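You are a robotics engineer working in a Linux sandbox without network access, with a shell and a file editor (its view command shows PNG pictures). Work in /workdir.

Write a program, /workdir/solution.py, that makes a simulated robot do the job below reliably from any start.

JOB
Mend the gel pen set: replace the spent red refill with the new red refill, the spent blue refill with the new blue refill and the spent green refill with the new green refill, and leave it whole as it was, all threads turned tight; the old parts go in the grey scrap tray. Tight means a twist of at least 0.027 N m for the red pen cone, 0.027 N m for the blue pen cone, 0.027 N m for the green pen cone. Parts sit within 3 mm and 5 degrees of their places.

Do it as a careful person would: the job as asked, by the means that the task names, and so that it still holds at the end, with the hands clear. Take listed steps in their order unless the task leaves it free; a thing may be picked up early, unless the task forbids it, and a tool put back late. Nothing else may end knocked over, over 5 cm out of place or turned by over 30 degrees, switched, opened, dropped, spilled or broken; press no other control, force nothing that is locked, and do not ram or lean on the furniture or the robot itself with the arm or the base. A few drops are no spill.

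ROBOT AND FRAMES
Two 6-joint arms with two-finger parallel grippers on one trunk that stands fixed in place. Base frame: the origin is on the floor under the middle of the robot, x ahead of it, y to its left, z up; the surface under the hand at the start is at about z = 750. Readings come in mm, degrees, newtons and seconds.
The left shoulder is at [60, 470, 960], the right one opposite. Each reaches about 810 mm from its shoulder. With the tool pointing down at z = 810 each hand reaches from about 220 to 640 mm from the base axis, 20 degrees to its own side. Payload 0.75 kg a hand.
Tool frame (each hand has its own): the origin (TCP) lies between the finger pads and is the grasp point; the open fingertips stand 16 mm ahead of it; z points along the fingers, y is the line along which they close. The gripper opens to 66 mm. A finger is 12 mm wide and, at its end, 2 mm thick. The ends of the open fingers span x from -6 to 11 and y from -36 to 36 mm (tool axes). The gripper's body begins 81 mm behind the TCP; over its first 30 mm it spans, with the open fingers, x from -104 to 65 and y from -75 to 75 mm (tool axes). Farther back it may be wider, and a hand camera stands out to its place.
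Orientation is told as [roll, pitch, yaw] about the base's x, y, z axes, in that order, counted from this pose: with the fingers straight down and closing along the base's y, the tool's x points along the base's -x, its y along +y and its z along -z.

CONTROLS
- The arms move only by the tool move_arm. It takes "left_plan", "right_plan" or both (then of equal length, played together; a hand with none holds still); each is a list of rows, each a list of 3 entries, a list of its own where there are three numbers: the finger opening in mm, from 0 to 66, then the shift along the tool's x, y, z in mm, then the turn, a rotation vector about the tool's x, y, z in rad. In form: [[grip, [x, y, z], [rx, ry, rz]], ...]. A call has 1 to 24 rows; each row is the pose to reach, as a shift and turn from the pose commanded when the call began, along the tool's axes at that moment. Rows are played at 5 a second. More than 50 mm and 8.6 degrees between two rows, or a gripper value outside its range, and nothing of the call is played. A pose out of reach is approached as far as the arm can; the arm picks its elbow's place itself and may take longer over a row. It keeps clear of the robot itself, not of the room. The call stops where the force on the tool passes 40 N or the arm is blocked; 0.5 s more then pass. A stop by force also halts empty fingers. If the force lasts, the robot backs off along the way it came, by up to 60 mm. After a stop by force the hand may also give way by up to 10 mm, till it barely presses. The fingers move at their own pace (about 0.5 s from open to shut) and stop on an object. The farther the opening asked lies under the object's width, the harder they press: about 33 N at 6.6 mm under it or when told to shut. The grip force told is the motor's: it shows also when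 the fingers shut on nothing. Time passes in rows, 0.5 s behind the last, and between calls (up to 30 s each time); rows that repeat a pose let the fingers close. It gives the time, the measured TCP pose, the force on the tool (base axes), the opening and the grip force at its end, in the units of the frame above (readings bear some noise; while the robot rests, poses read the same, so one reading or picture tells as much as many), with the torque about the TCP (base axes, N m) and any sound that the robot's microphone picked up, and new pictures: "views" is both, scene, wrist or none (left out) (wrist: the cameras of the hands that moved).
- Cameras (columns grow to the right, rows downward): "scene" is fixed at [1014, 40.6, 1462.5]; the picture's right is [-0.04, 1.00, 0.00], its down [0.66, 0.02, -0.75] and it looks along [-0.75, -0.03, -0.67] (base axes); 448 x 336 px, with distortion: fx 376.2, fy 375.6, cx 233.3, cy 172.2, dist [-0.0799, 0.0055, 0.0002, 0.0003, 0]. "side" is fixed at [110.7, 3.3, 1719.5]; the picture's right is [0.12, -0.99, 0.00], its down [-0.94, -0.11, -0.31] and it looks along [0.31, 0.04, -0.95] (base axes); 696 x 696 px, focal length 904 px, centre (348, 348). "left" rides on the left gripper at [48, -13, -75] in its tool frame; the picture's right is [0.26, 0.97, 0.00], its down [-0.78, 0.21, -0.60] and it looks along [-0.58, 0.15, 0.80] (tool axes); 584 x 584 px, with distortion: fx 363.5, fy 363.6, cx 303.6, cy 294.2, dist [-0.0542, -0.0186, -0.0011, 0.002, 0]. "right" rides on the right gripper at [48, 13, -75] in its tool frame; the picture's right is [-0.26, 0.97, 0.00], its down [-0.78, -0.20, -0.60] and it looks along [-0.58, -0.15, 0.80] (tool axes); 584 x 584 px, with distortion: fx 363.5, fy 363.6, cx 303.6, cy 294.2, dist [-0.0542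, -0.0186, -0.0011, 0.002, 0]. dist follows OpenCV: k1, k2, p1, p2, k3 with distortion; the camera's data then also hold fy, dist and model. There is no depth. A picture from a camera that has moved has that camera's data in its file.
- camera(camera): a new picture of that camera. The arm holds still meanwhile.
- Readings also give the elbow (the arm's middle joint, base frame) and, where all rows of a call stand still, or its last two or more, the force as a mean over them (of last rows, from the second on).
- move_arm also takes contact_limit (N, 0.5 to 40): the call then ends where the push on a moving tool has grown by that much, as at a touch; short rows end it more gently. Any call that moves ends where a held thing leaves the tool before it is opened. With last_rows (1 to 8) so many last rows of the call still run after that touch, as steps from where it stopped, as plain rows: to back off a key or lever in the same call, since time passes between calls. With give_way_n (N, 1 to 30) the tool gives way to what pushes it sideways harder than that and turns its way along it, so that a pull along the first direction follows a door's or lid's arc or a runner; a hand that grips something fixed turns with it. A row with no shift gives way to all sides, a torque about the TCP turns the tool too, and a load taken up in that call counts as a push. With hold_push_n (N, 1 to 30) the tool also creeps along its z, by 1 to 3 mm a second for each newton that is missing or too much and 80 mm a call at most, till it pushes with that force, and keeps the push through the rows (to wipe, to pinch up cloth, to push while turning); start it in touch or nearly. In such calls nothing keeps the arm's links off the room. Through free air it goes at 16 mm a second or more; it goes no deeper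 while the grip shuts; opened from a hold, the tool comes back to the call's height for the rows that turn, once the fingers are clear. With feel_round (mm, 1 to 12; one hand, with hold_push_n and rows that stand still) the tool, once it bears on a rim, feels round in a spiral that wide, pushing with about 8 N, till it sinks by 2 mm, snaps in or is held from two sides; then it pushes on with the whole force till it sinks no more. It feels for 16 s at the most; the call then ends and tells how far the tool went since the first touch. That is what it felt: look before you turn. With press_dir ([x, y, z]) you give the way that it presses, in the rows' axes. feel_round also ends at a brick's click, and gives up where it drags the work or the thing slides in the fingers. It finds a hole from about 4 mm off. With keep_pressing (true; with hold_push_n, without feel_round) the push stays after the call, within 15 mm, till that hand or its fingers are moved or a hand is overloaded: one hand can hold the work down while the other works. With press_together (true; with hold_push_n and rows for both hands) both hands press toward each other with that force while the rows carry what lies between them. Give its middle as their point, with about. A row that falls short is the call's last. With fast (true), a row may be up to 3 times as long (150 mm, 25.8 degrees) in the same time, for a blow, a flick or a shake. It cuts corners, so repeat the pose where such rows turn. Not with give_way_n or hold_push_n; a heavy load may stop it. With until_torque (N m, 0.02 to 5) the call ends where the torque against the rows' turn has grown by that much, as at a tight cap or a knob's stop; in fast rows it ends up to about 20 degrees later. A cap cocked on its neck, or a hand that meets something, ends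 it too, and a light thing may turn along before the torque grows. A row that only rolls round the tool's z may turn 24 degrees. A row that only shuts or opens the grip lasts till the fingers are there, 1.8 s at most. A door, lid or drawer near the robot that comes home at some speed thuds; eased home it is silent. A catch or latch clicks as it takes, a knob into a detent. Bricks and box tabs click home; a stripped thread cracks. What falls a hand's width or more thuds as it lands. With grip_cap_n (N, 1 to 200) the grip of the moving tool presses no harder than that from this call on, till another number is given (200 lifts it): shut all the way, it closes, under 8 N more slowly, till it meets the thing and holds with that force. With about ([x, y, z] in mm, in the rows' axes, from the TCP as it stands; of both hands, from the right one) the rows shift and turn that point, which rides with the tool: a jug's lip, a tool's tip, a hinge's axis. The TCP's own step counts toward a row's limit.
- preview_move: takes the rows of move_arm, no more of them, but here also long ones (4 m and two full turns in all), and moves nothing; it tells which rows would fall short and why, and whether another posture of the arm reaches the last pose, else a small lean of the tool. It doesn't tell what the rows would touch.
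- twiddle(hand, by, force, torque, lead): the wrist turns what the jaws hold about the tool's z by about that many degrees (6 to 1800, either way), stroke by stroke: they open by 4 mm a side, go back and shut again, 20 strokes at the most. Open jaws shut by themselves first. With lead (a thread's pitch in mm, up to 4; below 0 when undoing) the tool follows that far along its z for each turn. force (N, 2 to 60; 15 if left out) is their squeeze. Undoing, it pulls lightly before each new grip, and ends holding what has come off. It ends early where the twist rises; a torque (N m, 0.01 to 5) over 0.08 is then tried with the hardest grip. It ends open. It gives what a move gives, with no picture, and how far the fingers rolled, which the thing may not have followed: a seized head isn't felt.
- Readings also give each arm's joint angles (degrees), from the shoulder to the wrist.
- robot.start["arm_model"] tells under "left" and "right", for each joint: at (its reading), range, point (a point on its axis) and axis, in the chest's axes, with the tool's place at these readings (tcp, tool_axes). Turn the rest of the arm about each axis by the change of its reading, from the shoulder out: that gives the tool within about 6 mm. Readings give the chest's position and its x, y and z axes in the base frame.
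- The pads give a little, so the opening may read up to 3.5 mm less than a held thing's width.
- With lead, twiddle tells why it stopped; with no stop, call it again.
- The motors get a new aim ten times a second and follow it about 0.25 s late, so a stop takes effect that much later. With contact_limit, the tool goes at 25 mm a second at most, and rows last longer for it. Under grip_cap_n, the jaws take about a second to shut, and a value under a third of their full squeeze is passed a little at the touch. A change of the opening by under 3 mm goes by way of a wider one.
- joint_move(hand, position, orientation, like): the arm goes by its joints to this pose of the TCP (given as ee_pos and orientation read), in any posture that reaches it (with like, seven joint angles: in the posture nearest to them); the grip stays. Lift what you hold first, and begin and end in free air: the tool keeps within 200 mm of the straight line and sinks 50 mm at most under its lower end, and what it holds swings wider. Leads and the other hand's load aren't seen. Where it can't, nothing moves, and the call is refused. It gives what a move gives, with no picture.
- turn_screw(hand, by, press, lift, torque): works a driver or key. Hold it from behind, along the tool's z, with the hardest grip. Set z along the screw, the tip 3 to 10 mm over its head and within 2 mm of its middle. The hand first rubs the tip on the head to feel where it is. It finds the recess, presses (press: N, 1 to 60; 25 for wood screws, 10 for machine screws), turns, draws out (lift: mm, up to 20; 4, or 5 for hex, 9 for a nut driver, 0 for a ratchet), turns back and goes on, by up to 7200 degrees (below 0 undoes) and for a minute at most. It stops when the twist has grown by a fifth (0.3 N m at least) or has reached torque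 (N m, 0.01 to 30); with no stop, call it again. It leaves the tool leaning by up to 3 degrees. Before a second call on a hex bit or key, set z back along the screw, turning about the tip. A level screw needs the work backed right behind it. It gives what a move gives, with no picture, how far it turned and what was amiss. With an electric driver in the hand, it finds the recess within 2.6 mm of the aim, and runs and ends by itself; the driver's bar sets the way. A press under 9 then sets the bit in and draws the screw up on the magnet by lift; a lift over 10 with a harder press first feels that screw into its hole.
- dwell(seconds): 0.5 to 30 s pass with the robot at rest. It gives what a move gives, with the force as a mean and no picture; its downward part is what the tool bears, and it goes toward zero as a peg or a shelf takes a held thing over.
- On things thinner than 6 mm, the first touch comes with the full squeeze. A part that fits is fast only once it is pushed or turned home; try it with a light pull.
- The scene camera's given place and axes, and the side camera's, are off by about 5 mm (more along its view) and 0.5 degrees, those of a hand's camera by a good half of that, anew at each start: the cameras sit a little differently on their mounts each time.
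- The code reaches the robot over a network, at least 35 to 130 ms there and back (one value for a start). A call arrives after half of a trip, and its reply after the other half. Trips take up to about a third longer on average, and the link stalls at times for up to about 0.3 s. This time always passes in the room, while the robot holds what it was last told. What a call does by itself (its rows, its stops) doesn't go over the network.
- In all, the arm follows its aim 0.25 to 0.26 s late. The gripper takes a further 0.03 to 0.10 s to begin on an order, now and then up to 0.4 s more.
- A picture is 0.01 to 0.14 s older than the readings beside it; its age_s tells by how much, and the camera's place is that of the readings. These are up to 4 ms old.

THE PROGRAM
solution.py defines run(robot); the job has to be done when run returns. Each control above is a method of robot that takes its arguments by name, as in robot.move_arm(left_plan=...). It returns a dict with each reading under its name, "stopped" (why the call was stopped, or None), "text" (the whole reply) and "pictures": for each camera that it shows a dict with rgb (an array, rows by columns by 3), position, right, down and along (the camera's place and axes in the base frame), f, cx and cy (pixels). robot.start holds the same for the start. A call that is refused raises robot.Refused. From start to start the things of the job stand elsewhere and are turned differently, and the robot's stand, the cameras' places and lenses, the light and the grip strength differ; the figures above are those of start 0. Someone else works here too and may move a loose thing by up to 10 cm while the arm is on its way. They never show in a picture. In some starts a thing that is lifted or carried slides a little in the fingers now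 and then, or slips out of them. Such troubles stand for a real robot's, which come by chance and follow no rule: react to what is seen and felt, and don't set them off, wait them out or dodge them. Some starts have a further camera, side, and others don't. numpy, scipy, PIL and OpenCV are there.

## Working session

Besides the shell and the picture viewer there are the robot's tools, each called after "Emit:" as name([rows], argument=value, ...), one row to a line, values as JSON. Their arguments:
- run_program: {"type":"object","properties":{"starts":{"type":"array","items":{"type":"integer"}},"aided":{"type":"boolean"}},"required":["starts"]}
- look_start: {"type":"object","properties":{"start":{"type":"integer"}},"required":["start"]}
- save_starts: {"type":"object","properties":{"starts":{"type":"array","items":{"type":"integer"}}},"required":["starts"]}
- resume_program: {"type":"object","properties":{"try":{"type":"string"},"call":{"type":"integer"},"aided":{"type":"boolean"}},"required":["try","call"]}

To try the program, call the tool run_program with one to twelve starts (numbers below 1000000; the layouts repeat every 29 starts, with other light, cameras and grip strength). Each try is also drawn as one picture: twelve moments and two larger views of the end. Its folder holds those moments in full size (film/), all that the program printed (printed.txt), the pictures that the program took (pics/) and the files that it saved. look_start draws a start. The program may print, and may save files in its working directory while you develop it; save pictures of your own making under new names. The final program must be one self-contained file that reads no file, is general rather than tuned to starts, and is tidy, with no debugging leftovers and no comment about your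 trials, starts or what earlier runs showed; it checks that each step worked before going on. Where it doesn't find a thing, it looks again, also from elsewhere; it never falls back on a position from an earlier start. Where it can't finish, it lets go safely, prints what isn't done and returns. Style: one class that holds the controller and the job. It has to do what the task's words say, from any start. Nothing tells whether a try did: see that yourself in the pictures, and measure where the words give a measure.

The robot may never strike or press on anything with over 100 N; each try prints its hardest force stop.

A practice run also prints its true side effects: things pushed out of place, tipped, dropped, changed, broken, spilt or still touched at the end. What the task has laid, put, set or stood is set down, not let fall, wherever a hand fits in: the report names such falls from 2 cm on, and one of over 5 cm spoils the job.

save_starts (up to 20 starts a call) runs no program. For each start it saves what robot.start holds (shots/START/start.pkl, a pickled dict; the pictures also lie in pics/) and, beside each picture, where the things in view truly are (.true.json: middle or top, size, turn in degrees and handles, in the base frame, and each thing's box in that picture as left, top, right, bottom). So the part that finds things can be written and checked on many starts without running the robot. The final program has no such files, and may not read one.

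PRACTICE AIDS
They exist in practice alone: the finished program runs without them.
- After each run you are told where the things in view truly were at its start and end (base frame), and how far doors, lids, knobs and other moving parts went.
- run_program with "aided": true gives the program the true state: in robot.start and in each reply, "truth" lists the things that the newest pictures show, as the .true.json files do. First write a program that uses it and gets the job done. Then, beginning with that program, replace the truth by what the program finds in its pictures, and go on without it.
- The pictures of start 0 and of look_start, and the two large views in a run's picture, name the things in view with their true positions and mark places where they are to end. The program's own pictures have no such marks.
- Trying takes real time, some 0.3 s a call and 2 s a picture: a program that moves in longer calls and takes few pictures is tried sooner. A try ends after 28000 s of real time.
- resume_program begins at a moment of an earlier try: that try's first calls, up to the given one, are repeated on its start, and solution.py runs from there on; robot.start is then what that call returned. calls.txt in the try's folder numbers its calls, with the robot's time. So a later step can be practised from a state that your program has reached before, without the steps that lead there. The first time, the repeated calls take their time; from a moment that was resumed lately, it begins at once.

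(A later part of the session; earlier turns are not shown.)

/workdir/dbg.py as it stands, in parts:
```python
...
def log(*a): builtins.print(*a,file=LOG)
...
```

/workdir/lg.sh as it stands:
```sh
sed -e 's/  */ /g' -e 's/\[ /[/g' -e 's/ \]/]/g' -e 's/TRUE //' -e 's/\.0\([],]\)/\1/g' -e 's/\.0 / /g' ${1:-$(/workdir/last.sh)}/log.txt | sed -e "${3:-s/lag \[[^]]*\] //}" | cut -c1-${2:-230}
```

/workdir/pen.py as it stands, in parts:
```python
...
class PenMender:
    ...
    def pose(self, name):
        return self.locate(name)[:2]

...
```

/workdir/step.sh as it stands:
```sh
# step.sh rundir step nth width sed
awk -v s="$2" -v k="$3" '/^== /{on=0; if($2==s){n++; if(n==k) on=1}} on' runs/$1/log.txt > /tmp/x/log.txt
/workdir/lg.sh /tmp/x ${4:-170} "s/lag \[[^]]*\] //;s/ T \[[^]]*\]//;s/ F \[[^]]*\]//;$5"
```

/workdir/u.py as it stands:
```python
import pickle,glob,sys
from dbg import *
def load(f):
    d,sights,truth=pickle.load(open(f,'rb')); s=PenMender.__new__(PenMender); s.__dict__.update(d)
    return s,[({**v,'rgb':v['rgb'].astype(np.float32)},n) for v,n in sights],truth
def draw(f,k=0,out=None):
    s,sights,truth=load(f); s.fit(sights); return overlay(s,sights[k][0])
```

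Emit:
run_program(starts=[160,161,162,163,164,165,166,167,168,169,170,171], aided=true)

```text
start 160: the program ran to its end; ended at 1199 s after 1142 calls; force stops 0; side effects: none; picture: runs/035_start160/film.png
truly, at the start (base frame, mm): red pen barrel middle [460.0, 0.0, 827.0], turned -90.0 degrees; new red refill middle [400.0, 100.0, 823.0], turned -90.0 degrees; blue pen barrel middle [460.0, -70.0, 827.0], turned -90.0 degrees; new blue refill middle [400.0, 200.0, 823.0], turned -90.0 degrees; green pen barrel middle [460.0, -140.0, 827.0], turned -90.0 degrees; new green refill middle [400.0, 150.0, 823.0], turned -90.0 degrees; red pen cone middle [460.0, 0.0, 890.0], turned -90.0 degrees; red pen cap middle [460.0, -2.0, 897.0], turned -90.0 degrees; blue pen cone middle [460.0, -70.0, 890.0], turned -90.0 degrees; blue pen cap middle [460.0, -72.0, 897.0], turned -90.0 degrees; green pen cone middle [460.0, -140.0, 890.0], turned -90.0 degrees; green pen cap middle [460.0, -142.0, 897.0], turned -90.0 degrees; spent red refill middle [460.0, 0.0, 839.0], turned -90.0 degrees; spent blue refill middle [460.0, -70.0, 839.0], turned -90.0 degrees; spent green refill middle [460.0, -140.0, 839.0], turned -90.0 degrees; grey scrap tray top [348.0, -63.0, 763.0], turned 173.0 degrees
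truly, at the end (base frame, mm): red pen barrel middle [460.0, 1.0, 827.0], turned -83.0 degrees; new red refill middle [461.0, 0.0, 839.0], turned -111.0 degrees; blue pen barrel middle [460.0, -69.0, 827.0], turned -86.0 degrees; new blue refill middle [460.0, -69.0, 839.0], turned -130.0 degrees; green pen barrel middle [460.0, -139.0, 827.0], turned -91.0 degrees; new green refill middle [460.0, -139.0, 839.0], turned -130.0 degrees; red pen cone middle [460.0, 1.0, 890.0], turned 86.0 degrees; red pen cap middle [460.0, -1.0, 897.0], turned -89.0 degrees; blue pen cone middle [460.0, -69.0, 890.0], turned 87.0 degrees; blue pen cap middle [460.0, -70.0, 897.0], turned -91.0 degrees; green pen cone middle [460.0, -139.0, 890.0], turned 89.0 degrees; green pen cap middle [460.0, -141.0, 897.0], turned -91.0 degrees; spent red refill middle [336.0, -61.0, 766.0], turned -6.0 degrees; spent blue refill middle [345.0, -57.0, 766.0], turned 171.0 degrees; spent green refill middle [364.0, -63.0, 766.0], turned -5.0 degrees; grey scrap tray top [349.0, -62.0, 763.0], turned 173.0 degrees
The red cone is tight: the wrist felt 0.085 N m after 769 degrees.
The blue cone is tight: the wrist felt 0.099 N m after 765 degrees.
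The green cone is tight: the wrist felt 0.121 N m after 768 degrees.
The red pen: mended.
The blue pen: mended.
The green pen: mended.

start 161: the program ran to its end; ended at 1238 s after 1246 calls; force stops 0; side effects: none; picture: runs/035_start161/film.png
truly, at the start (base frame, mm): red pen barrel middle [460.0, 100.0, 827.0], turned -90.0 degrees; new red refill middle [400.0, 200.0, 823.0], turned -90.0 degrees; blue pen barrel middle [460.0, 30.0, 827.0], turned -90.0 degrees; new blue refill middle [400.0, 300.0, 823.0], turned -90.0 degrees; green pen barrel middle [460.0, -40.0, 827.0], turned -90.0 degrees; new green refill middle [400.0, 250.0, 823.0], turned -90.0 degrees; red pen cone middle [460.0, 100.0, 890.0], turned -90.0 degrees; red pen cap middle [460.0, 99.0, 897.0], turned -90.0 degrees; blue pen cap middle [460.0, 29.0, 897.0], turned -90.0 degrees; green pen cone middle [460.0, -40.0, 890.0], turned -90.0 degrees; green pen cap middle [460.0, -41.0, 897.0], turned -90.0 degrees; spent red refill middle [460.0, 100.0, 839.0], turned -90.0 degrees; spent green refill middle [460.0, -40.0, 839.0], turned -90.0 degrees; grey scrap tray top [390.0, -205.0, 763.0], turned -90.0 degrees; grey scrap tray middle [390.0, -205.0, 770.0], turned -90.0 degrees; gel pen work board middle [400.0, 30.0, 774.0], turned -90.0 degrees
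truly, at the end (base frame, mm): red pen barrel middle [461.0, 101.0, 827.0], turned -77.0 degrees; new red refill middle [461.0, 100.0, 839.0], turned -114.0 degrees; blue pen barrel middle [460.0, 30.0, 827.0], turned -80.0 degrees; new blue refill middle [460.0, 30.0, 839.0], turned -129.0 degrees; green pen barrel middle [460.0, -40.0, 827.0], turned -85.0 degrees; new green refill middle [460.0, -41.0, 839.0], turned -133.0 degrees; red pen cone middle [461.0, 101.0, 890.0], turned 90.0 degrees; red pen cap middle [461.0, 99.0, 897.0], turned -85.0 degrees; blue pen cone middle [460.0, 30.0, 890.0], turned 88.0 degrees; blue pen cap middle [460.0, 29.0, 897.0], turned -89.0 degrees; green pen cone middle [460.0, -40.0, 890.0], turned 88.0 degrees; green pen cap middle [460.0, -42.0, 897.0], turned -91.0 degrees; spent red refill middle [394.0, -194.0, 766.0], turned -92.0 degrees; spent blue refill middle [395.0, -205.0, 766.0], turned -92.0 degrees; spent green refill middle [396.0, -219.0, 766.0], turned -89.0 degrees; grey scrap tray top [390.0, -205.0, 763.0], turned -90.0 degrees
The red cone is tight: the wrist felt 0.076 N m after 780 degrees.
The blue cone is tight: the wrist felt 0.081 N m after 780 degrees.
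The green cone is tight: the wrist felt 0.082 N m after 772 degrees.
The red pen: mended.
The blue pen: mended.
The green pen: mended.

start 162: the program ran to its end; ended at 1388 s after 1262 calls; force stops 0; side effects: none; picture: runs/035_start162/film.png
truly, at the start (base frame, mm): red pen barrel middle [460.0, 150.0, 827.0], turned -90.0 degrees; new red refill middle [400.0, 250.0, 823.0], turned -90.0 degrees; blue pen barrel middle [460.0, 80.0, 827.0], turned -90.0 degrees; new blue refill middle [400.0, 350.0, 823.0], turned -90.0 degrees; green pen barrel middle [460.0, 10.0, 827.0], turned -90.0 degrees; new green refill middle [400.0, 300.0, 823.0], turned -90.0 degrees; red pen cone middle [460.0, 150.0, 890.0], turned -90.0 degrees; red pen cap middle [460.0, 149.0, 897.0], turned -90.0 degrees; blue pen cone middle [460.0, 80.0, 890.0], turned -90.0 degrees; blue pen cap middle [460.0, 78.0, 897.0], turned -90.0 degrees; green pen cone middle [460.0, 10.0, 890.0], turned -90.0 degrees; green pen cap middle [460.0, 9.0, 897.0], turned -90.0 degrees; spent green refill middle [460.0, 10.0, 839.0], turned -90.0 degrees; grey scrap tray top [390.0, -155.0, 763.0], turned -90.0 degrees; grey scrap tray middle [390.0, -155.0, 770.0], turned -90.0 degrees; pen stand middle [460.0, 80.0, 781.0], turned -90.0 degrees
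truly, at the end (base frame, mm): red pen barrel middle [460.0, 150.0, 827.0], turned -77.0 degrees; new red refill middle [460.0, 151.0, 839.0], turned -118.0 degrees; blue pen barrel middle [460.0, 81.0, 827.0], turned -79.0 degrees; new blue refill middle [460.0, 81.0, 839.0], turned -138.0 degrees; green pen barrel middle [460.0, 11.0, 827.0], turned -81.0 degrees; new green refill middle [460.0, 11.0, 839.0], turned -140.0 degrees; red pen cone middle [460.0, 150.0, 890.0], turned 62.0 degrees; red pen cap middle [460.0, 149.0, 897.0], turned -87.0 degrees; blue pen cone middle [460.0, 81.0, 890.0], turned 88.0 degrees; blue pen cap middle [243.0, 205.0, 764.0], turned 160.0 degrees; green pen cone middle [460.0, 11.0, 890.0], turned 90.0 degrees; green pen cap middle [460.0, 10.0, 897.0], turned -91.0 degrees; spent red refill middle [391.0, -140.0, 765.0], turned -93.0 degrees; spent blue refill middle [397.0, -150.0, 766.0], turned -92.0 degrees; spent green refill middle [393.0, -167.0, 766.0], turned -92.0 degrees; grey scrap tray top [390.0, -155.0, 763.0], turned -90.0 degrees
truly, parts that move: case lid turns from 0 (shut) to 170 (open) degrees: -0 at the start, -0 to -0 on the way, -0 at the end; paper drawer slides from 0 (shut) to 300 (open) mm: 0 at the start, 0 to 0 on the way, 0 at the end
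The red cone is tight: the wrist felt 0.060 N m after 816 degrees.
Trouble with the blue pen: the blue cap is not where it was.
The blue cone is tight: the wrist felt 0.051 N m after 789 degrees.
Trouble with the blue pen: the blue cap is not where it was.
Trouble with the blue pen: the blue cap is not where it was.
Trouble with the blue pen: the blue cap is not where it was.
Trouble with the blue pen: the blue cap is not where it was.
Trouble with the blue pen: the blue cap is not where it was.
Trouble with the blue pen: the blue cap is not where it was.
Trouble with the blue pen: the blue cap is not where it was.
Trouble with the blue pen: the blue cap is not where it was.
The green cone is tight: the wrist felt 0.098 N m after 773 degrees.
The red pen: mended.
The blue pen: the cap is not snapped on.
The green pen: mended.

start 163: the program ran to its end; ended at 1145 s after 1088 calls; force stops 0; side effects: none; picture: runs/035_start163/film.png
truly, at the start (base frame, mm): red pen barrel middle [460.0, 100.0, 827.0], turned -90.0 degrees; new red refill middle [400.0, 200.0, 823.0], turned -90.0 degrees; blue pen barrel middle [460.0, 30.0, 827.0], turned -90.0 degrees; new blue refill middle [400.0, 300.0, 823.0], turned -90.0 degrees; green pen barrel middle [460.0, -40.0, 827.0], turned -90.0 degrees; new green refill middle [400.0, 250.0, 823.0], turned -90.0 degrees; red pen cone middle [460.0, 100.0, 890.0], turned -90.0 degrees; red pen cap middle [460.0, 99.0, 897.0], turned -90.0 degrees; blue pen cone middle [460.0, 30.0, 890.0], turned -90.0 degrees; blue pen cap middle [460.0, 29.0, 897.0], turned -90.0 degrees; green pen cone middle [460.0, -40.0, 890.0], turned -90.0 degrees; green pen cap middle [460.0, -41.0, 897.0], turned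 -90.0 degrees; spent red refill middle [460.0, 100.0, 839.0], turned -90.0 degrees; spent green refill middle [460.0, -40.0, 839.0], turned -90.0 degrees; grey scrap tray top [390.0, -205.0, 763.0], turned -90.0 degrees; grey scrap tray middle [390.0, -205.0, 770.0], turned -90.0 degrees
truly, at the end (base frame, mm): red pen barrel middle [460.0, 101.0, 827.0], turned -79.0 degrees; new red refill middle [460.0, 101.0, 839.0], turned -116.0 degrees; blue pen barrel middle [460.0, 31.0, 827.0], turned -81.0 degrees; new blue refill middle [461.0, 31.0, 839.0], turned -142.0 degrees; green pen barrel middle [461.0, -39.0, 827.0], turned -77.0 degrees; new green refill middle [460.0, -39.0, 839.0], turned -121.0 degrees; red pen cone middle [460.0, 101.0, 890.0], turned 88.0 degrees; red pen cap middle [460.0, 99.0, 897.0], turned -87.0 degrees; blue pen cone middle [461.0, 31.0, 890.0], turned 92.0 degrees; blue pen cap middle [461.0, 29.0, 897.0], turned -83.0 degrees; green pen cone middle [461.0, -39.0, 890.0], turned 99.0 degrees; green pen cap middle [461.0, -41.0, 897.0], turned -83.0 degrees; spent red refill middle [366.0, -179.0, 773.0], turned -78.0 degrees; spent blue refill middle [346.0, -198.0, 775.0], turned -92.0 degrees; spent green refill middle [389.0, -213.0, 766.0], turned -90.0 degrees; grey scrap tray top [390.0, -204.0, 763.0], turned -90.0 degrees
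The red cone is tight: the wrist felt 0.099 N m after 786 degrees.
The blue cone is tight: the wrist felt 0.109 N m after 781 degrees.
The green cone is tight: the wrist felt 0.078 N m after 757 degrees.
The red pen: mended.
The blue pen: mended.
The green pen: mended.

start 164: the program ran to its end; ended at 1200 s after 1116 calls; force stops 0; side effects: none; picture: runs/035_start164/film.png
truly, at the start (base frame, mm): red pen barrel middle [460.0, 150.0, 827.0], turned -90.0 degrees; new red refill middle [400.0, 250.0, 823.0], turned -90.0 degrees; blue pen barrel middle [460.0, 80.0, 827.0], turned -90.0 degrees; new blue refill middle [400.0, 350.0, 823.0], turned -90.0 degrees; green pen barrel middle [460.0, 10.0, 827.0], turned -90.0 degrees; new green refill middle [400.0, 300.0, 823.0], turned -90.0 degrees; red pen cone middle [460.0, 150.0, 890.0], turned -90.0 degrees; red pen cap middle [460.0, 149.0, 897.0], turned -90.0 degrees; blue pen cone middle [460.0, 80.0, 890.0], turned -90.0 degrees; blue pen cap middle [460.0, 78.0, 897.0], turned -90.0 degrees; green pen cone middle [460.0, 10.0, 890.0], turned -90.0 degrees; green pen cap middle [460.0, 9.0, 897.0], turned -90.0 degrees; spent red refill middle [460.0, 150.0, 839.0], turned -90.0 degrees; spent blue refill middle [460.0, 80.0, 839.0], turned -90.0 degrees; spent green refill middle [460.0, 10.0, 839.0], turned -90.0 degrees; grey scrap tray top [390.0, -155.0, 763.0], turned -90.0 degrees
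truly, at the end (base frame, mm): red pen barrel middle [460.0, 151.0, 827.0], turned -74.0 degrees; new red refill middle [461.0, 151.0, 839.0], turned -130.0 degrees; blue pen barrel middle [460.0, 80.0, 827.0], turned -79.0 degrees; new blue refill middle [460.0, 80.0, 839.0], turned -140.0 degrees; green pen barrel middle [460.0, 11.0, 827.0], turned -81.0 degrees; new green refill middle [460.0, 10.0, 839.0], turned -154.0 degrees; red pen cone middle [460.0, 151.0, 890.0], turned 93.0 degrees; red pen cap middle [460.0, 150.0, 897.0], turned -86.0 degrees; blue pen cone middle [460.0, 80.0, 890.0], turned 95.0 degrees; blue pen cap middle [460.0, 79.0, 897.0], turned -89.0 degrees; green pen cone middle [460.0, 11.0, 890.0], turned 91.0 degrees; green pen cap middle [460.0, 9.0, 897.0], turned -89.0 degrees; spent red refill middle [399.0, -140.0, 765.0], turned -90.0 degrees; spent blue refill middle [346.0, -153.0, 775.0], turned -75.0 degrees; spent green refill middle [337.0, -161.0, 776.0], turned -75.0 degrees; grey scrap tray top [390.0, -155.0, 763.0], turned -90.0 degrees
The red cone is tight: the wrist felt 0.072 N m after 783 degrees.
The blue cone is tight: the wrist felt 0.089 N m after 772 degrees.
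The green cone is tight: the wrist felt 0.089 N m after 780 degrees.
The red pen: mended.
The blue pen: mended.
The green pen: mended.

start 165: the program ran to its end; ended at 1321 s after 1203 calls; force stops 0; side effects: none; picture: runs/035_start165/film.png
truly, at the start (base frame, mm): red pen barrel middle [460.0, 100.0, 827.0], turned -90.0 degrees; new red refill middle [400.0, 200.0, 823.0], turned -90.0 degrees; blue pen barrel middle [460.0, 30.0, 827.0], turned -90.0 degrees; new blue refill middle [400.0, 300.0, 823.0], turned -90.0 degrees; green pen barrel middle [460.0, -40.0, 827.0], turned -90.0 degrees; new green refill middle [400.0, 250.0, 823.0], turned -90.0 degrees; red pen cone middle [460.0, 100.0, 890.0], turned -90.0 degrees; red pen cap middle [460.0, 99.0, 897.0], turned -90.0 degrees; blue pen cone middle [460.0, 30.0, 890.0], turned -90.0 degrees; blue pen cap middle [460.0, 29.0, 897.0], turned -90.0 degrees; green pen cone middle [460.0, -40.0, 890.0], turned -90.0 degrees; green pen cap middle [460.0, -41.0, 897.0], turned -90.0 degrees; spent red refill middle [460.0, 100.0, 839.0], turned -90.0 degrees; spent blue refill middle [460.0, 30.0, 839.0], turned -90.0 degrees; spent green refill middle [460.0, -40.0, 839.0], turned -90.0 degrees; grey scrap tray top [390.0, -205.0, 763.0], turned -90.0 degrees
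truly, at the end (base frame, mm): red pen barrel middle [461.0, 101.0, 827.0], turned -76.0 degrees; new red refill middle [461.0, 101.0, 839.0], turned -113.0 degrees; blue pen barrel middle [460.0, 31.0, 827.0], turned -81.0 degrees; new blue refill middle [460.0, 31.0, 839.0], turned -143.0 degrees; green pen barrel middle [460.0, -39.0, 827.0], turned -84.0 degrees; new green refill middle [460.0, -40.0, 839.0], turned -138.0 degrees; red pen cone middle [461.0, 101.0, 890.0], turned 94.0 degrees; red pen cap middle [363.0, 80.0, 764.0], turned -29.0 degrees; blue pen cone middle [460.0, 31.0, 890.0], turned 87.0 degrees; blue pen cap middle [460.0, 30.0, 897.0], turned -91.0 degrees; green pen cone middle [461.0, -39.0, 890.0], turned 88.0 degrees; green pen cap middle [461.0, -41.0, 897.0], turned -91.0 degrees; spent red refill middle [392.0, -193.0, 766.0], turned -92.0 degrees; spent blue refill middle [391.0, -207.0, 766.0], turned 87.0 degrees; spent green refill middle [390.0, -231.0, 766.0], turned -90.0 degrees; grey scrap tray top [390.0, -205.0, 763.0], turned -90.0 degrees
The red cone is tight: the wrist felt 0.065 N m after 781 degrees.
Trouble with the red pen: the red cap does not snap on.
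Trouble with the red pen: the red cap is not where it was.
Trouble with the red pen: the red cap is not where it was.
Trouble with the red pen: the red cap is not where it was.
Trouble with the red pen: the red cap is not where it was.
Trouble with the red pen: the red cap is not where it was.
Trouble with the red pen: the red cap is not where it was.
Trouble with the red pen: the red cap is not where it was.
Trouble with the red pen: the red cap is not where it was.
The blue cone is tight: the wrist felt 0.051 N m after 781 degrees.
The green cone is tight: the wrist felt 0.103 N m after 773 degrees.
The red pen: the cap is not snapped on.
The blue pen: mended.
The green pen: mended.

start 166: the program ran to its end; ended at 1260 s after 1073 calls; force stops 0; side effects: none; picture: runs/035_start166/film.png
truly, at the start (base frame, mm): red pen barrel middle [460.0, 100.0, 827.0], turned -90.0 degrees; new red refill middle [400.0, 200.0, 823.0], turned -90.0 degrees; blue pen barrel middle [460.0, 30.0, 827.0], turned -90.0 degrees; new blue refill middle [400.0, 300.0, 823.0], turned -90.0 degrees; green pen barrel middle [460.0, -40.0, 827.0], turned -90.0 degrees; new green refill middle [400.0, 250.0, 823.0], turned -90.0 degrees; red pen cone middle [460.0, 100.0, 890.0], turned -90.0 degrees; red pen cap middle [460.0, 99.0, 897.0], turned -90.0 degrees; blue pen cone middle [460.0, 30.0, 890.0], turned -90.0 degrees; blue pen cap middle [460.0, 28.0, 897.0], turned -90.0 degrees; green pen cone middle [460.0, -40.0, 890.0], turned -90.0 degrees; green pen cap middle [460.0, -41.0, 897.0], turned -90.0 degrees; spent red refill middle [460.0, 100.0, 839.0], turned -90.0 degrees; spent blue refill middle [460.0, 30.0, 839.0], turned -90.0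 degrees; spent green refill middle [460.0, -40.0, 839.0], turned -90.0 degrees; grey scrap tray top [390.0, -205.0, 763.0], turned -90.0 degrees
truly, at the end (base frame, mm): red pen barrel middle [461.0, 101.0, 827.0], turned -79.0 degrees; new red refill middle [461.0, 101.0, 839.0], turned -114.0 degrees; blue pen barrel middle [460.0, 30.0, 827.0], turned -81.0 degrees; new blue refill middle [460.0, 30.0, 839.0], turned -156.0 degrees; green pen barrel middle [460.0, -39.0, 827.0], turned -85.0 degrees; new green refill middle [460.0, -39.0, 839.0], turned -134.0 degrees; red pen cone middle [461.0, 101.0, 890.0], turned 89.0 degrees; red pen cap middle [461.0, 99.0, 897.0], turned -89.0 degrees; blue pen cone middle [460.0, 30.0, 890.0], turned 91.0 degrees; blue pen cap middle [460.0, 29.0, 897.0], turned -90.0 degrees; green pen cone middle [460.0, -39.0, 890.0], turned 90.0 degrees; green pen cap middle [460.0, -41.0, 897.0], turned -90.0 degrees; spent red refill middle [394.0, -192.0, 766.0], turned -94.0 degrees; spent blue refill middle [398.0, -205.0, 766.0], turned -90.0 degrees; spent green refill middle [394.0, -220.0, 766.0], turned -94.0 degrees; grey scrap tray top [390.0, -205.0, 763.0], turned -90.0 degrees
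The red cone is tight: the wrist felt 0.058 N m after 788 degrees.
The blue cone is tight: the wrist felt 0.094 N m after 773 degrees.
The green cone is tight: the wrist felt 0.071 N m after 785 degrees.
The red pen: mended.
The blue pen: mended.
The green pen: mended.

start 167: the program ran to its end; ended at 1153 s after 1075 calls; force stops 0; side effects: none; picture: runs/035_start167/film.png
truly, at the start (base frame, mm): red pen barrel middle [460.0, 150.0, 827.0], turned -90.0 degrees; new red refill middle [400.0, 250.0, 823.0], turned -90.0 degrees; blue pen barrel middle [460.0, 80.0, 827.0], turned -90.0 degrees; new blue refill middle [400.0, 350.0, 823.0], turned -90.0 degrees; green pen barrel middle [460.0, 10.0, 827.0], turned -90.0 degrees; new green refill middle [400.0, 300.0, 823.0], turned -90.0 degrees; red pen cone middle [460.0, 150.0, 890.0], turned -90.0 degrees; red pen cap middle [460.0, 149.0, 897.0], turned -90.0 degrees; blue pen cone middle [460.0, 80.0, 890.0], turned -90.0 degrees; blue pen cap middle [460.0, 79.0, 897.0], turned -90.0 degrees; green pen cone middle [460.0, 10.0, 890.0], turned -90.0 degrees; green pen cap middle [460.0, 9.0, 897.0], turned -90.0 degrees; spent red refill middle [460.0, 150.0, 839.0], turned -90.0 degrees; spent green refill middle [460.0, 10.0, 839.0], turned -90.0 degrees; grey scrap tray top [390.0, -155.0, 763.0], turned -90.0 degrees; grey scrap tray middle [390.0, -155.0, 770.0], turned -90.0 degrees
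truly, at the end (base frame, mm): red pen barrel middle [460.0, 150.0, 827.0], turned -75.0 degrees; new red refill middle [460.0, 150.0, 839.0], turned -118.0 degrees; blue pen barrel middle [461.0, 81.0, 827.0], turned -80.0 degrees; new blue refill middle [461.0, 81.0, 839.0], turned -137.0 degrees; green pen barrel middle [461.0, 11.0, 827.0], turned -82.0 degrees; new green refill middle [461.0, 11.0, 839.0], turned -143.0 degrees; red pen cone middle [461.0, 150.0, 890.0], turned 94.0 degrees; red pen cap middle [461.0, 149.0, 897.0], turned -85.0 degrees; blue pen cone middle [461.0, 81.0, 890.0], turned 89.0 degrees; blue pen cap middle [461.0, 79.0, 897.0], turned -88.0 degrees; green pen cone middle [461.0, 11.0, 890.0], turned 93.0 degrees; green pen cap middle [461.0, 10.0, 897.0], turned -91.0 degrees; spent red refill middle [398.0, -137.0, 766.0], turned -93.0 degrees; spent blue refill middle [397.0, -150.0, 766.0], turned -90.0 degrees; spent green refill middle [394.0, -173.0, 766.0], turned -89.0 degrees; grey scrap tray top [390.0, -155.0, 763.0], turned -90.0 degrees
The red cone is tight: the wrist felt 0.100 N m after 779 degrees.
The blue cone is tight: the wrist felt 0.126 N m after 771 degrees.
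The green cone is tight: the wrist felt 0.120 N m after 772 degrees.
The red pen: mended.
The blue pen: mended.
The green pen: mended.

start 168: the program ran to its end; ended at 1274 s after 1108 calls; force stops 0; side effects: none; picture: runs/035_start168/film.png
truly, at the start (base frame, mm): red pen barrel middle [460.0, 100.0, 827.0], turned -90.0 degrees; new red refill middle [400.0, 200.0, 823.0], turned -90.0 degrees; blue pen barrel middle [460.0, 30.0, 827.0], turned -90.0 degrees; new blue refill middle [400.0, 300.0, 823.0], turned -90.0 degrees; green pen barrel middle [460.0, -40.0, 827.0], turned -90.0 degrees; new green refill middle [400.0, 250.0, 823.0], turned -90.0 degrees; red pen cone middle [460.0, 100.0, 890.0], turned -90.0 degrees; red pen cap middle [460.0, 99.0, 897.0], turned -90.0 degrees; blue pen cone middle [460.0, 30.0, 890.0], turned -90.0 degrees; blue pen cap middle [460.0, 29.0, 897.0], turned -90.0 degrees; green pen cone middle [460.0, -40.0, 890.0], turned -90.0 degrees; green pen cap middle [460.0, -41.0, 897.0], turned -90.0 degrees; spent red refill middle [460.0, 100.0, 839.0], turned -90.0 degrees; spent blue refill middle [460.0, 30.0, 839.0], turned -90.0 degrees; spent green refill middle [460.0, -40.0, 839.0], turned -90.0 degrees; grey scrap tray top [390.0, -205.0, 763.0], turned -90.0 degrees
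truly, at the end (base frame, mm): red pen barrel middle [460.0, 100.0, 827.0], turned -77.0 degrees; new red refill middle [460.0, 100.0, 839.0], turned -113.0 degrees; blue pen barrel middle [461.0, 31.0, 827.0], turned -83.0 degrees; new blue refill middle [460.0, 31.0, 839.0], turned -142.0 degrees; green pen barrel middle [461.0, -39.0, 827.0], turned -84.0 degrees; new green refill middle [460.0, -40.0, 839.0], turned -134.0 degrees; red pen cone middle [460.0, 100.0, 890.0], turned 91.0 degrees; red pen cap middle [460.0, 99.0, 897.0], turned -87.0 degrees; blue pen cone middle [461.0, 31.0, 890.0], turned 86.0 degrees; blue pen cap middle [461.0, 29.0, 897.0], turned -86.0 degrees; green pen cone middle [461.0, -39.0, 890.0], turned 112.0 degrees; green pen cap middle [461.0, -41.0, 897.0], turned -89.0 degrees; spent red refill middle [356.0, -191.0, 774.0], turned 102.0 degrees; spent blue refill middle [346.0, -205.0, 775.0], turned -83.0 degrees; spent green refill middle [335.0, -216.0, 777.0], turned -80.0 degrees; grey scrap tray top [390.0, -205.0, 763.0], turned -90.0 degrees
The red cone is tight: the wrist felt 0.092 N m after 783 degrees.
The blue cone is tight: the wrist felt 0.053 N m after 925 degrees.
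The green cone is tight: the wrist felt 0.112 N m after 778 degrees.
The red pen: mended.
The blue pen: mended.
The green pen: mended.

start 169: the program ran to its end; ended at 1256 s after 1246 calls; force stops 0; side effects: none; picture: runs/035_start169/film.png
truly, at the start (base frame, mm): red pen barrel middle [460.0, 100.0, 827.0], turned -90.0 degrees; new red refill middle [400.0, 200.0, 823.0], turned -90.0 degrees; blue pen barrel middle [460.0, 30.0, 827.0], turned -90.0 degrees; new blue refill middle [400.0, 300.0, 823.0], turned -90.0 degrees; green pen barrel middle [460.0, -40.0, 827.0], turned -90.0 degrees; new green refill middle [400.0, 250.0, 823.0], turned -90.0 degrees; red pen cone middle [460.0, 100.0, 890.0], turned -90.0 degrees; red pen cap middle [460.0, 99.0, 897.0], turned -90.0 degrees; blue pen cap middle [460.0, 29.0, 897.0], turned -90.0 degrees; green pen cap middle [460.0, -41.0, 897.0], turned -90.0 degrees; spent red refill middle [460.0, 100.0, 839.0], turned -90.0 degrees; spent green refill middle [460.0, -40.0, 839.0], turned -90.0 degrees; grey scrap tray top [390.0, -205.0, 763.0], turned -90.0 degrees; grey scrap tray middle [390.0, -205.0, 770.0], turned -90.0 degrees; pen stand middle [460.0, 30.0, 781.0], turned -90.0 degrees; gel pen work board middle [400.0, 30.0, 774.0], turned -90.0 degrees
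truly, at the end (base frame, mm): red pen barrel middle [461.0, 101.0, 827.0], turned -78.0 degrees; new red refill middle [461.0, 101.0, 839.0], turned -91.0 degrees; blue pen barrel middle [460.0, 30.0, 827.0], turned -80.0 degrees; new blue refill middle [460.0, 30.0, 839.0], turned -140.0 degrees; green pen barrel middle [460.0, -39.0, 827.0], turned -83.0 degrees; new green refill middle [460.0, -39.0, 839.0], turned -159.0 degrees; red pen cone middle [461.0, 101.0, 890.0], turned 90.0 degrees; red pen cap middle [461.0, 99.0, 897.0], turned -87.0 degrees; blue pen cone middle [460.0, 30.0, 890.0], turned 85.0 degrees; blue pen cap middle [460.0, 29.0, 897.0], turned -89.0 degrees; green pen cone middle [460.0, -39.0, 890.0], turned 103.0 degrees; green pen cap middle [460.0, -41.0, 897.0], turned -86.0 degrees; spent red refill middle [356.0, -189.0, 774.0], turned -90.0 degrees; spent blue refill middle [392.0, -209.0, 766.0], turned -89.0 degrees; spent green refill middle [394.0, -222.0, 766.0], turned -89.0 degrees; grey scrap tray top [390.0, -205.0, 763.0], turned -90.0 degrees
truly, parts that move: paper drawer slides from 0 (shut) to 300 (open) mm: 0 at the start, 0 to 0 on the way, 0 at the end
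The red cone is tight: the wrist felt 0.066 N m after 921 degrees.
The blue cone is tight: the wrist felt 0.082 N m after 783 degrees.
The green cone is tight: the wrist felt 0.082 N m after 774 degrees.
The red pen: mended.
The blue pen: mended.
The green pen: mended.

start 170: the program ran to its end; ended at 1267 s after 1092 calls; force stops 0; side effects: none; picture: runs/035_start170/film.png
truly, at the start (base frame, mm): red pen barrel middle [460.0, 0.0, 827.0], turned -90.0 degrees; new red refill middle [400.0, 100.0, 823.0], turned -90.0 degrees; blue pen barrel middle [460.0, -70.0, 827.0], turned -90.0 degrees; new blue refill middle [400.0, 200.0, 823.0], turned -90.0 degrees; green pen barrel middle [460.0, -140.0, 827.0], turned -90.0 degrees; new green refill middle [400.0, 150.0, 823.0], turned -90.0 degrees; red pen cone middle [460.0, 0.0, 890.0], turned -90.0 degrees; red pen cap middle [460.0, -1.0, 897.0], turned -90.0 degrees; blue pen cone middle [460.0, -70.0, 890.0], turned -90.0 degrees; blue pen cap middle [460.0, -72.0, 897.0], turned -90.0 degrees; green pen cone middle [460.0, -140.0, 890.0], turned -90.0 degrees; green pen cap middle [460.0, -141.0, 897.0], turned -90.0 degrees; spent blue refill middle [460.0, -70.0, 839.0], turned -90.0 degrees; spent green refill middle [460.0, -140.0, 839.0], turned -90.0 degrees; grey scrap tray top [390.0, -305.0, 763.0], turned -90.0 degrees; pen stand middle [460.0, -70.0, 781.0], turned -90.0 degrees
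truly, at the end (base frame, mm): red pen barrel middle [461.0, 1.0, 827.0], turned -84.0 degrees; new red refill middle [460.0, 1.0, 839.0], turned -111.0 degrees; blue pen barrel middle [461.0, -69.0, 827.0], turned -87.0 degrees; new blue refill middle [461.0, -69.0, 839.0], turned -125.0 degrees; green pen barrel middle [460.0, -139.0, 827.0], turned -93.0 degrees; new green refill middle [460.0, -140.0, 839.0], turned -130.0 degrees; red pen cone middle [461.0, 1.0, 890.0], turned 88.0 degrees; red pen cap middle [461.0, -1.0, 897.0], turned -88.0 degrees; blue pen cone middle [461.0, -69.0, 890.0], turned 88.0 degrees; blue pen cap middle [461.0, -71.0, 897.0], turned -89.0 degrees; green pen cone middle [460.0, -139.0, 890.0], turned 56.0 degrees; green pen cap middle [460.0, -141.0, 897.0], turned -92.0 degrees; spent red refill middle [396.0, -293.0, 766.0], turned -93.0 degrees; spent blue refill middle [397.0, -309.0, 766.0], turned 90.0 degrees; spent green refill middle [393.0, -328.0, 766.0], turned 90.0 degrees; grey scrap tray top [390.0, -305.0, 763.0], turned -90.0 degrees
The red cone is tight: the wrist felt 0.090 N m after 763 degrees.
The blue cone is tight: the wrist felt 0.104 N m after 770 degrees.
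The green cone is tight: the wrist felt 0.052 N m after 807 degrees.
The red pen: mended.
The blue pen: mended.
The green pen: mended.

start 171: the program ran to its end; ended at 1259 s after 1176 calls; force stops 0; side effects: none; picture: runs/035_start171/film.png
truly, at the start (base frame, mm): red pen barrel middle [460.0, 150.0, 827.0], turned -90.0 degrees; new red refill middle [400.0, 250.0, 823.0], turned -90.0 degrees; blue pen barrel middle [460.0, 80.0, 827.0], turned -90.0 degrees; new blue refill middle [400.0, 350.0, 823.0], turned -90.0 degrees; green pen barrel middle [460.0, 10.0, 827.0], turned -90.0 degrees; new green refill middle [400.0, 300.0, 823.0], turned -90.0 degrees; red pen cone middle [460.0, 150.0, 890.0], turned -90.0 degrees; red pen cap middle [460.0, 149.0, 897.0], turned -90.0 degrees; blue pen cone middle [460.0, 80.0, 890.0], turned -90.0 degrees; blue pen cap middle [460.0, 79.0, 897.0], turned -90.0 degrees; green pen cone middle [460.0, 10.0, 890.0], turned -90.0 degrees; green pen cap middle [460.0, 9.0, 897.0], turned -90.0 degrees; spent red refill middle [460.0, 150.0, 839.0], turned -90.0 degrees; spent green refill middle [460.0, 10.0, 839.0], turned -90.0 degrees; grey scrap tray top [390.0, -155.0, 763.0], turned -90.0 degrees; grey scrap tray middle [390.0, -155.0, 770.0], turned -90.0 degrees
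truly, at the end (base frame, mm): red pen barrel middle [460.0, 150.0, 827.0], turned -76.0 degrees; new red refill middle [460.0, 150.0, 839.0], turned -123.0 degrees; blue pen barrel middle [460.0, 81.0, 827.0], turned -77.0 degrees; new blue refill middle [460.0, 80.0, 839.0], turned -137.0 degrees; green pen barrel middle [461.0, 11.0, 827.0], turned -81.0 degrees; new green refill middle [461.0, 11.0, 839.0], turned -142.0 degrees; red pen cone middle [460.0, 150.0, 890.0], turned 94.0 degrees; red pen cap middle [460.0, 149.0, 897.0], turned -88.0 degrees; blue pen cone middle [460.0, 81.0, 890.0], turned 91.0 degrees; blue pen cap middle [460.0, 79.0, 897.0], turned -87.0 degrees; green pen cone middle [461.0, 11.0, 890.0], turned 98.0 degrees; green pen cap middle [461.0, 10.0, 897.0], turned -88.0 degrees; spent red refill middle [391.0, -144.0, 766.0], turned -92.0 degrees; spent blue refill middle [391.0, -152.0, 766.0], turned -93.0 degrees; spent green refill middle [395.0, -165.0, 766.0], turned -86.0 degrees; grey scrap tray top [390.0, -155.0, 763.0], turned -90.0 degrees
The red cone is tight: the wrist felt 0.094 N m after 779 degrees.
The blue cone is tight: the wrist felt 0.068 N m after 785 degrees.
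The green cone is tight: the wrist felt 0.068 N m after 772 degrees.
The red pen: mended.
The blue pen: mended.
The green pen: mended.
```

```bash
cd /workdir && ./step.sh 035_start164 scrap 2 170; ./step.sh 035_start164 draw_spent 2 170 | tail -14; grep -h "tray[0-9]" runs/035_start16[48]/log.txt | tr '\n' ';' | cut -c1-1200; ./step.sh 035_start164 scrap 3 170 | grep tray
```

```text
== scrap blue
501 swing l t 556 p [300.5 260.8 1013.] B -0 w 65.3 0 
502 swing r t 560 p [281.6 -203.6 1043.9] B -0.7 w 2.4 32.2 
504 swing r t 562.3 p [260. -143.5 1038.8] B -0.9 w 2.4 32 
506 swing r t 565 p [260.4 -287.3 1040.5] B 0.4 w 2.4 31.9 
 tray109 83 [-0.12 -0.11 0.11 0.13]
508 swing r t 568.3 p [384.6 -145.8 965.7] B -2.2 w 2.4 31.9 
509 move r t 569.9 p [390. -143.8 829.4] B 2.9 w 2.4 31.6 
 tray110 46 [-0.11 -0.1 -0.1 -0.06]
511 move r t 571.6 p [387.3 -145.9 786.9] B 3.7 w 2.4 31.6 
 tray111 33 [-0.11 -0.1 -0.09 -0.01]
513 fingersr t 573.3 p [387.2 -146. 786.8] B -0.1 w 14.1 0.1 
514 move r t 575.4 p [395.8 -148.2 948.5] B -3.6 w 14.1 0 
MARK 30_scrap call 514
490 swing l t 539.2 p [417.8 185.5 956.9] B 0.7 w 65.3 0 
491 move r t 540.5 p [453.2 71.1 896.3] B -5.8 w 19.9 0 
 fit107 L:bbarr 30/32 L:stan 75/84 L:rbarr 31/34 L:rcap 19/24 L:gcap 24/24 L:left 56/68 R:bbarr 29/34 R:rbarr 23/34 R:gbarr 9/9 R:bspen 4/9
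 blue barrel [460, 80, 827] y -81 t 0 est mid [462.9 79.7 827.6] tilt [-0.4 -0.2]
 blue spent [460, 81, 839] y -83 t 0 est mid [462.8 79.7 839.1] tilt [-0.4 -0.2]
494 move r t 541.7 p [452.3 73.1 900.6] B -5.1 w 19.9 0.2 
 miss [0.4 0.7 0.2] steps 1
495 fingersr t 543 p [451.9 73.2 902.2] B 0.8 w 2.4 31.5 
496 move r t 544.6 p [451.1 73.8 921.9] B -5.4 w 2.4 32.2 
497 move r t 547.2 p [448.8 74. 1038.3] B -4.2 w 2.4 31.8 
 fit108 L:bbarr 32/34 L:stan 79/84 L:rbarr 30/34 L:rcap 19/24 L:gbarr 32/34 L:gcap 24/24 L:left 62/68
 blue barrel [460, 80, 827] y -83 t 0 est mid [462.5 79.2 827.7] tilt [0.1 -0.4]
499 move r t 548.8 p [377.4 75.6 1058.7] B -3.7 w 2.4 32.3 
MARK 29_draw_spent call 499
  tray008 84 [-0.12 -0.12 -0.12 -0.11];  tray039 84 [-0.12 -0.12 -0.12 -0.11];  tray040 47 [-0.1  -0.09 -0.09  0.55];  tray041 34 [-0.1  -0.09 -0.08 -0.07];  tray109 83 [-0.12 -0.11  0.11  0.13];  tray110 46 [-0.11 -0.1  -0.1  -0.06];  tray111 33 [-0.11 -0.1  -0.09 -0.01];  tray185 84 [-0.12 -0.11  0.1   0.13];  tray186 43 [-0.11 -0.1  -0.09 -0.  ];  tray187 33 [-0.11 -0.1  -0.09 -0.04];  tray008 84 [-0.12 -0.11 -0.11 -0.09];  tray036 84 [-0.11 -0.11  0.15  0.16];  tray037 46 [-0.11 -0.1  -0.09  0.1 ];  tray038 35 [-0.09 -0.08 -0.07 -0.07];  tray110 84 [-0.11 -0.1   0.15  0.16];  tray111 44 [-0.1  -0.09 -0.08  0.22];  tray112 34 [-0.09 -0.08 -0.07 -0.01];  tray184 84 [-0.12 -0.1   0.15  0.16];  tray185 43 [-0.11 -0.1  -0.09 -0.03];  tray186 30 [-0.1  -0.08 -0.06 -0.03];
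 tray185 84 [-0.12 -0.11 0.1 0.13]
 tray186 43 [-0.11 -0.1 -0.09 -0.]
 tray187 33 [-0.11 -0.1 -0.09 -0.04]
```

```bash
cd /workdir && python - <<'E'
from u import *
import re
for st in (163,164,168,169,161):
    d=f'runs/035_start{st}'; step=''
    for l in open(d+'/log.txt'):
        if l.startswith('=='): step=l.split()[1:]
        m=re.match(r'\s+(?:tray|fit)(\d+)',l)
        if m and step[0]=='scrap' or m and step[0]=='draw_spent' and 'R:' not in l:
            s,sights,t=load(f'{d}/fit{m[1]}.pkl'); n=step[1]+' spent'
            for x in t or []:
                if x['name']==f'spent {step[1]} refill':
                    R,p=s.pose(n); print(st,m[1],step[0][:5],step[1],x['centre'],x['yaw'],x.get('tilt'),x['size'],'est',(p+R[:,2]*64).round(),R[:,2].round(2),'w',s.arm['right']['width'])
E
```

```text
163 035 draw_ red [460.0, 100.0, 975.0] -86.0 0 [5.0, 5.0, 128.0] est [459.  99. 975.] [-0.  0.  1.] w 2.7
163 036 scrap red [205.0, -348.0, 1021.0] -84.0 81 [5.0, 5.0, 128.0] est [ 200. -347. 1021.] [0.97 0.18 0.16] w 2.7
163 037 scrap red [328.0, -191.0, 819.0] -93.0 90 [5.0, 5.0, 128.0] est [ 324. -191.  820.] [ 1.   -0.05 -0.01] w 2.7
163 038 scrap red [330.0, -191.0, 780.0] -89.0 97 [5.0, 5.0, 128.0] est [ 326. -190.  774.] [ 1.   -0.05  0.  ] w 2.7
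163 111 draw_ blue [458.0, 30.0, 974.0] -83.0 1 [5.0, 5.0, 128.0] est [456.  30. 973.] [-0.01  0.    1.  ] w 2.4
163 112 scrap blue [207.0, -343.0, 1022.0] -84.0 80 [5.0, 5.0, 128.0] est [ 200. -344. 1024.] [0.98 0.17 0.13] w 2.4
163 113 scrap blue [328.0, -196.0, 816.0] -100.0 85 [5.0, 5.0, 128.0] est [ 322. -196.  820.] [ 0.99 -0.15  0.  ] w 2.4
163 114 scrap blue [328.0, -198.0, 781.0] -96.0 96 [5.0, 5.0, 128.0] est [ 322. -198.  775.] [ 0.99 -0.15 -0.01] w 2.4
163 187 draw_ green [458.0, -40.0, 975.0] -85.0 0 [5.0, 5.0, 128.0] est [455. -41. 975.] [-0. -0.  1.] w 2.2
163 188 scrap green [214.0, -261.0, 1009.0] -89.0 65 [5.0, 5.0, 128.0] est [ 209. -261. 1009.] [0.89 0.15 0.42] w 2.2
163 189 scrap green [392.0, -207.0, 822.0] -89.0 90 [5.0, 5.0, 128.0] est [ 386. -207.  823.] [1.   0.02 0.01] w 2.2
163 190 scrap green [390.0, -211.0, 773.0] -89.0 90 [5.0, 5.0, 128.0] est [ 386. -211.  774.] [ 1.    0.01 -0.  ] w 2.2
164 038 draw_ red [461.0, 149.0, 974.0] -83.0 1 [5.0, 5.0, 128.0] est [464. 148. 975.] [-0.02  0.    1.  ] w 2.3
164 039 scrap red [222.0, -213.0, 1002.0] -95.0 60 [5.0, 5.0, 128.0] est [ 225. -214. 1003.] [0.86 0.14 0.49] w 2.3
164 040 scrap red [398.0, -140.0, 820.0] -90.0 90 [5.0, 5.0, 128.0] est [ 401. -142.  819.] [ 1.    0.01 -0.  ] w 2.3
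164 041 scrap red [398.0, -143.0, 773.0] -90.0 90 [5.0, 5.0, 128.0] est [ 402. -144.  772.] [ 1.  0. -0.] w 2.3
164 108 draw_ blue [457.0, 82.0, 975.0] -83.0 0 [5.0, 5.0, 128.0] est [459.  81. 975.] [-0.   -0.01  1.  ] w 2.4
164 109 scrap blue [197.0, -296.0, 1019.0] -83.0 82 [5.0, 5.0, 128.0] est [ 201. -298. 1019.] [0.97 0.18 0.15] w 2.4
164 110 scrap blue [325.0, -152.0, 818.0] -81.0 90 [5.0, 5.0, 128.0] est [ 328. -154.  817.] [ 0.99  0.16 -0.  ] w 2.4
164 111 scrap blue [322.0, -154.0, 781.0] -78.0 97 [5.0, 5.0, 128.0] est [ 325. -156.  775.] [ 0.99  0.16 -0.  ] w 2.4
164 184 draw_ green [458.0, 10.0, 975.0] -83.0 1 [5.0, 5.0, 128.0] est [462.   8. 975.] [ 0.   -0.01  1.  ] w 2.2
164 185 scrap green [200.0, -300.0, 1025.0] -83.0 81 [5.0, 5.0, 128.0] est [ 203. -303. 1025.] [0.97 0.17 0.15] w 2.2
164 186 scrap green [323.0, -163.0, 821.0] -84.0 90 [5.0, 5.0, 128.0] est [ 325. -165.  821.] [0.99 0.11 0.01] w 2.2
164 187 scrap green [327.0, -163.0, 781.0] -82.0 95 [5.0, 5.0, 128.0] est [ 329. -165.  776.] [0.99 0.11 0.  ] w 2.2
168 035 draw_ red [460.0, 100.0, 975.0] -85.0 0 [5.0, 5.0, 128.0] est [458.  99. 975.] [-0.    0.01  1.  ] w 2.6
168 036 scrap red [205.0, -347.0, 1021.0] -83.0 81 [5.0, 5.0, 128.0] est [ 202. -347. 1022.] [0.97 0.17 0.16] w 2.5
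168 037 scrap red [328.0, -194.0, 823.0] -89.0 90 [5.0, 5.0, 128.0] est [ 325. -193.  824.] [ 1.    0.01 -0.01] w 2.5
168 038 scrap red [327.0, -192.0, 780.0] -86.0 98 [5.0, 5.0, 128.0] est [ 325. -191.  773.] [ 1. -0. -0.] w 2.6
168 109 draw_ blue [459.0, 32.0, 975.0] -84.0 0 [5.0, 5.0, 128.0] est [456.  32. 976.] [ 0. -0.  1.] w 2.2
168 110 scrap blue [202.0, -343.0, 1021.0] -83.0 81 [5.0, 5.0, 128.0] est [ 199. -344. 1021.] [0.97 0.17 0.15] w 2.2
168 111 scrap blue [324.0, -207.0, 823.0] -87.0 89 [5.0, 5.0, 128.0] est [ 321. -208.  823.] [1.   0.05 0.  ] w 2.2
168 112 scrap blue [323.0, -206.0, 781.0] -84.0 97 [5.0, 5.0, 128.0] est [ 320. -207.  774.] [1.   0.05 0.  ] w 2.2
168 183 draw_ green [459.0, -42.0, 974.0] -85.0 0 [5.0, 5.0, 128.0] est [456. -42. 974.] [0. 0. 1.] w 2.1
168 184 scrap green [207.0, -352.0, 1020.0] -82.0 82 [5.0, 5.0, 128.0] est [ 202. -353. 1019.] [0.97 0.17 0.14] w 2.1
168 185 scrap green [322.0, -217.0, 820.0] -89.0 90 [5.0, 5.0, 128.0] est [ 317. -219.  821.] [ 1.    0.01 -0.  ] w 2.1
168 186 scrap green [325.0, -217.0, 781.0] -86.0 98 [5.0, 5.0, 128.0] est [ 319. -218.  773.] [1.   0.01 0.  ] w 2.1
169 035 draw_ red [459.0, 99.0, 972.0] -85.0 0 [5.0, 5.0, 128.0] est [463. 100. 972.] [-0. -0.  1.] w 2.5
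169 036 scrap red [200.0, -343.0, 1022.0] -83.0 82 [5.0, 5.0, 128.0] est [ 201. -343. 1022.] [0.97 0.17 0.15] w 2.5
169 037 scrap red [326.0, -190.0, 818.0] -95.0 91 [5.0, 5.0, 128.0] est [ 328. -189.  819.] [ 0.99 -0.11 -0.  ] w 2.5
169 038 scrap red [327.0, -189.0, 780.0] -92.0 98 [5.0, 5.0, 128.0] est [ 329. -189.  774.] [ 0.99 -0.1   0.  ] w 2.5
169 116 draw_ blue [459.0, 29.0, 975.0] -83.0 1 [5.0, 5.0, 128.0] est [463.  29. 975.] [-0.01  0.    1.  ] w 2.3
169 117 scrap blue [197.0, -202.0, 1017.0] -82.0 82 [5.0, 5.0, 128.0] est [ 200. -203. 1017.] [0.98 0.17 0.13] w 2.3
169 118 scrap blue [395.0, -209.0, 820.0] -90.0 90 [5.0, 5.0, 128.0] est [ 397. -211.  821.] [ 1. -0. -0.] w 2.3
169 119 scrap blue [393.0, -209.0, 773.0] -89.0 90 [5.0, 5.0, 128.0] est [ 394. -211.  773.] [ 1.    0.01 -0.  ] w 2.3
169 188 draw_ green [458.0, -40.0, 974.0] -85.0 0 [5.0, 5.0, 128.0] est [461. -40. 974.] [0.   0.01 1.  ] w 2.2
169 189 scrap green [224.0, -268.0, 1001.0] -88.0 61 [5.0, 5.0, 128.0] est [ 226. -270. 1000.] [0.87 0.15 0.48] w 2.2
169 190 scrap green [396.0, -218.0, 820.0] -89.0 90 [5.0, 5.0, 128.0] est [ 397. -220.  820.] [ 1.    0.01 -0.01] w 2.2
169 191 scrap green [394.0, -223.0, 772.0] -89.0 89 [5.0, 5.0, 128.0] est [ 395. -225.  773.] [1. 0. 0.] w 2.2
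161 035 draw_ red [460.0, 98.0, 973.0] -84.0 0 [5.0, 5.0, 128.0] est [459.  94. 974.] [-0.01  0.    1.  ] w 2.2
161 036 scrap red [228.0, -100.0, 1008.0] -85.0 77 [5.0, 5.0, 128.0] est [ 224. -100. 1010.] [0.96 0.18 0.22] w 2.2
161 037 scrap red [393.0, -195.0, 818.0] -92.0 90 [5.0, 5.0, 128.0] est [ 389. -197.  820.] [ 1.   -0.04 -0.01] w 2.2
161 038 scrap red [394.0, -196.0, 773.0] -93.0 89 [5.0, 5.0, 128.0] est [ 391. -198.  774.] [ 1.   -0.05  0.  ] w 2.2
161 116 draw_ blue [457.0, 30.0, 974.0] -82.0 0 [5.0, 5.0, 128.0] est [455.  26. 974.] [-0.01 -0.01  1.  ] w 2.3
161 117 scrap blue [225.0, -265.0, 1003.0] -88.0 61 [5.0, 5.0, 128.0] est [ 219. -268. 1003.] [0.86 0.16 0.48] w 2.3
161 118 scrap blue [393.0, -203.0, 820.0] -92.0 90 [5.0, 5.0, 128.0] est [ 387. -208.  820.] [ 1.   -0.05 -0.  ] w 2.3
161 119 scrap blue [395.0, -206.0, 774.0] -92.0 90 [5.0, 5.0, 128.0] est [ 389. -211.  774.] [ 1.   -0.05 -0.01] w 2.3
161 216 draw_ green [459.0, -41.0, 974.0] -86.0 0 [5.0, 5.0, 128.0] est [456. -44. 975.] [-0.   -0.01  1.  ] w 2.2
161 217 scrap green [221.0, -265.0, 1000.0] -87.0 61 [5.0, 5.0, 128.0] est [ 215. -267. 1001.] [0.86 0.15 0.48] w 2.2
161 218 scrap green [395.0, -216.0, 819.0] -88.0 90 [5.0, 5.0, 128.0] est [ 390. -220.  820.] [ 1.    0.01 -0.  ] w 2.2
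161 219 scrap green [396.0, -220.0, 773.0] -89.0 90 [5.0, 5.0, 128.0] est [ 391. -224.  773.] [ 1.   -0.   -0.01] w 2.2
```

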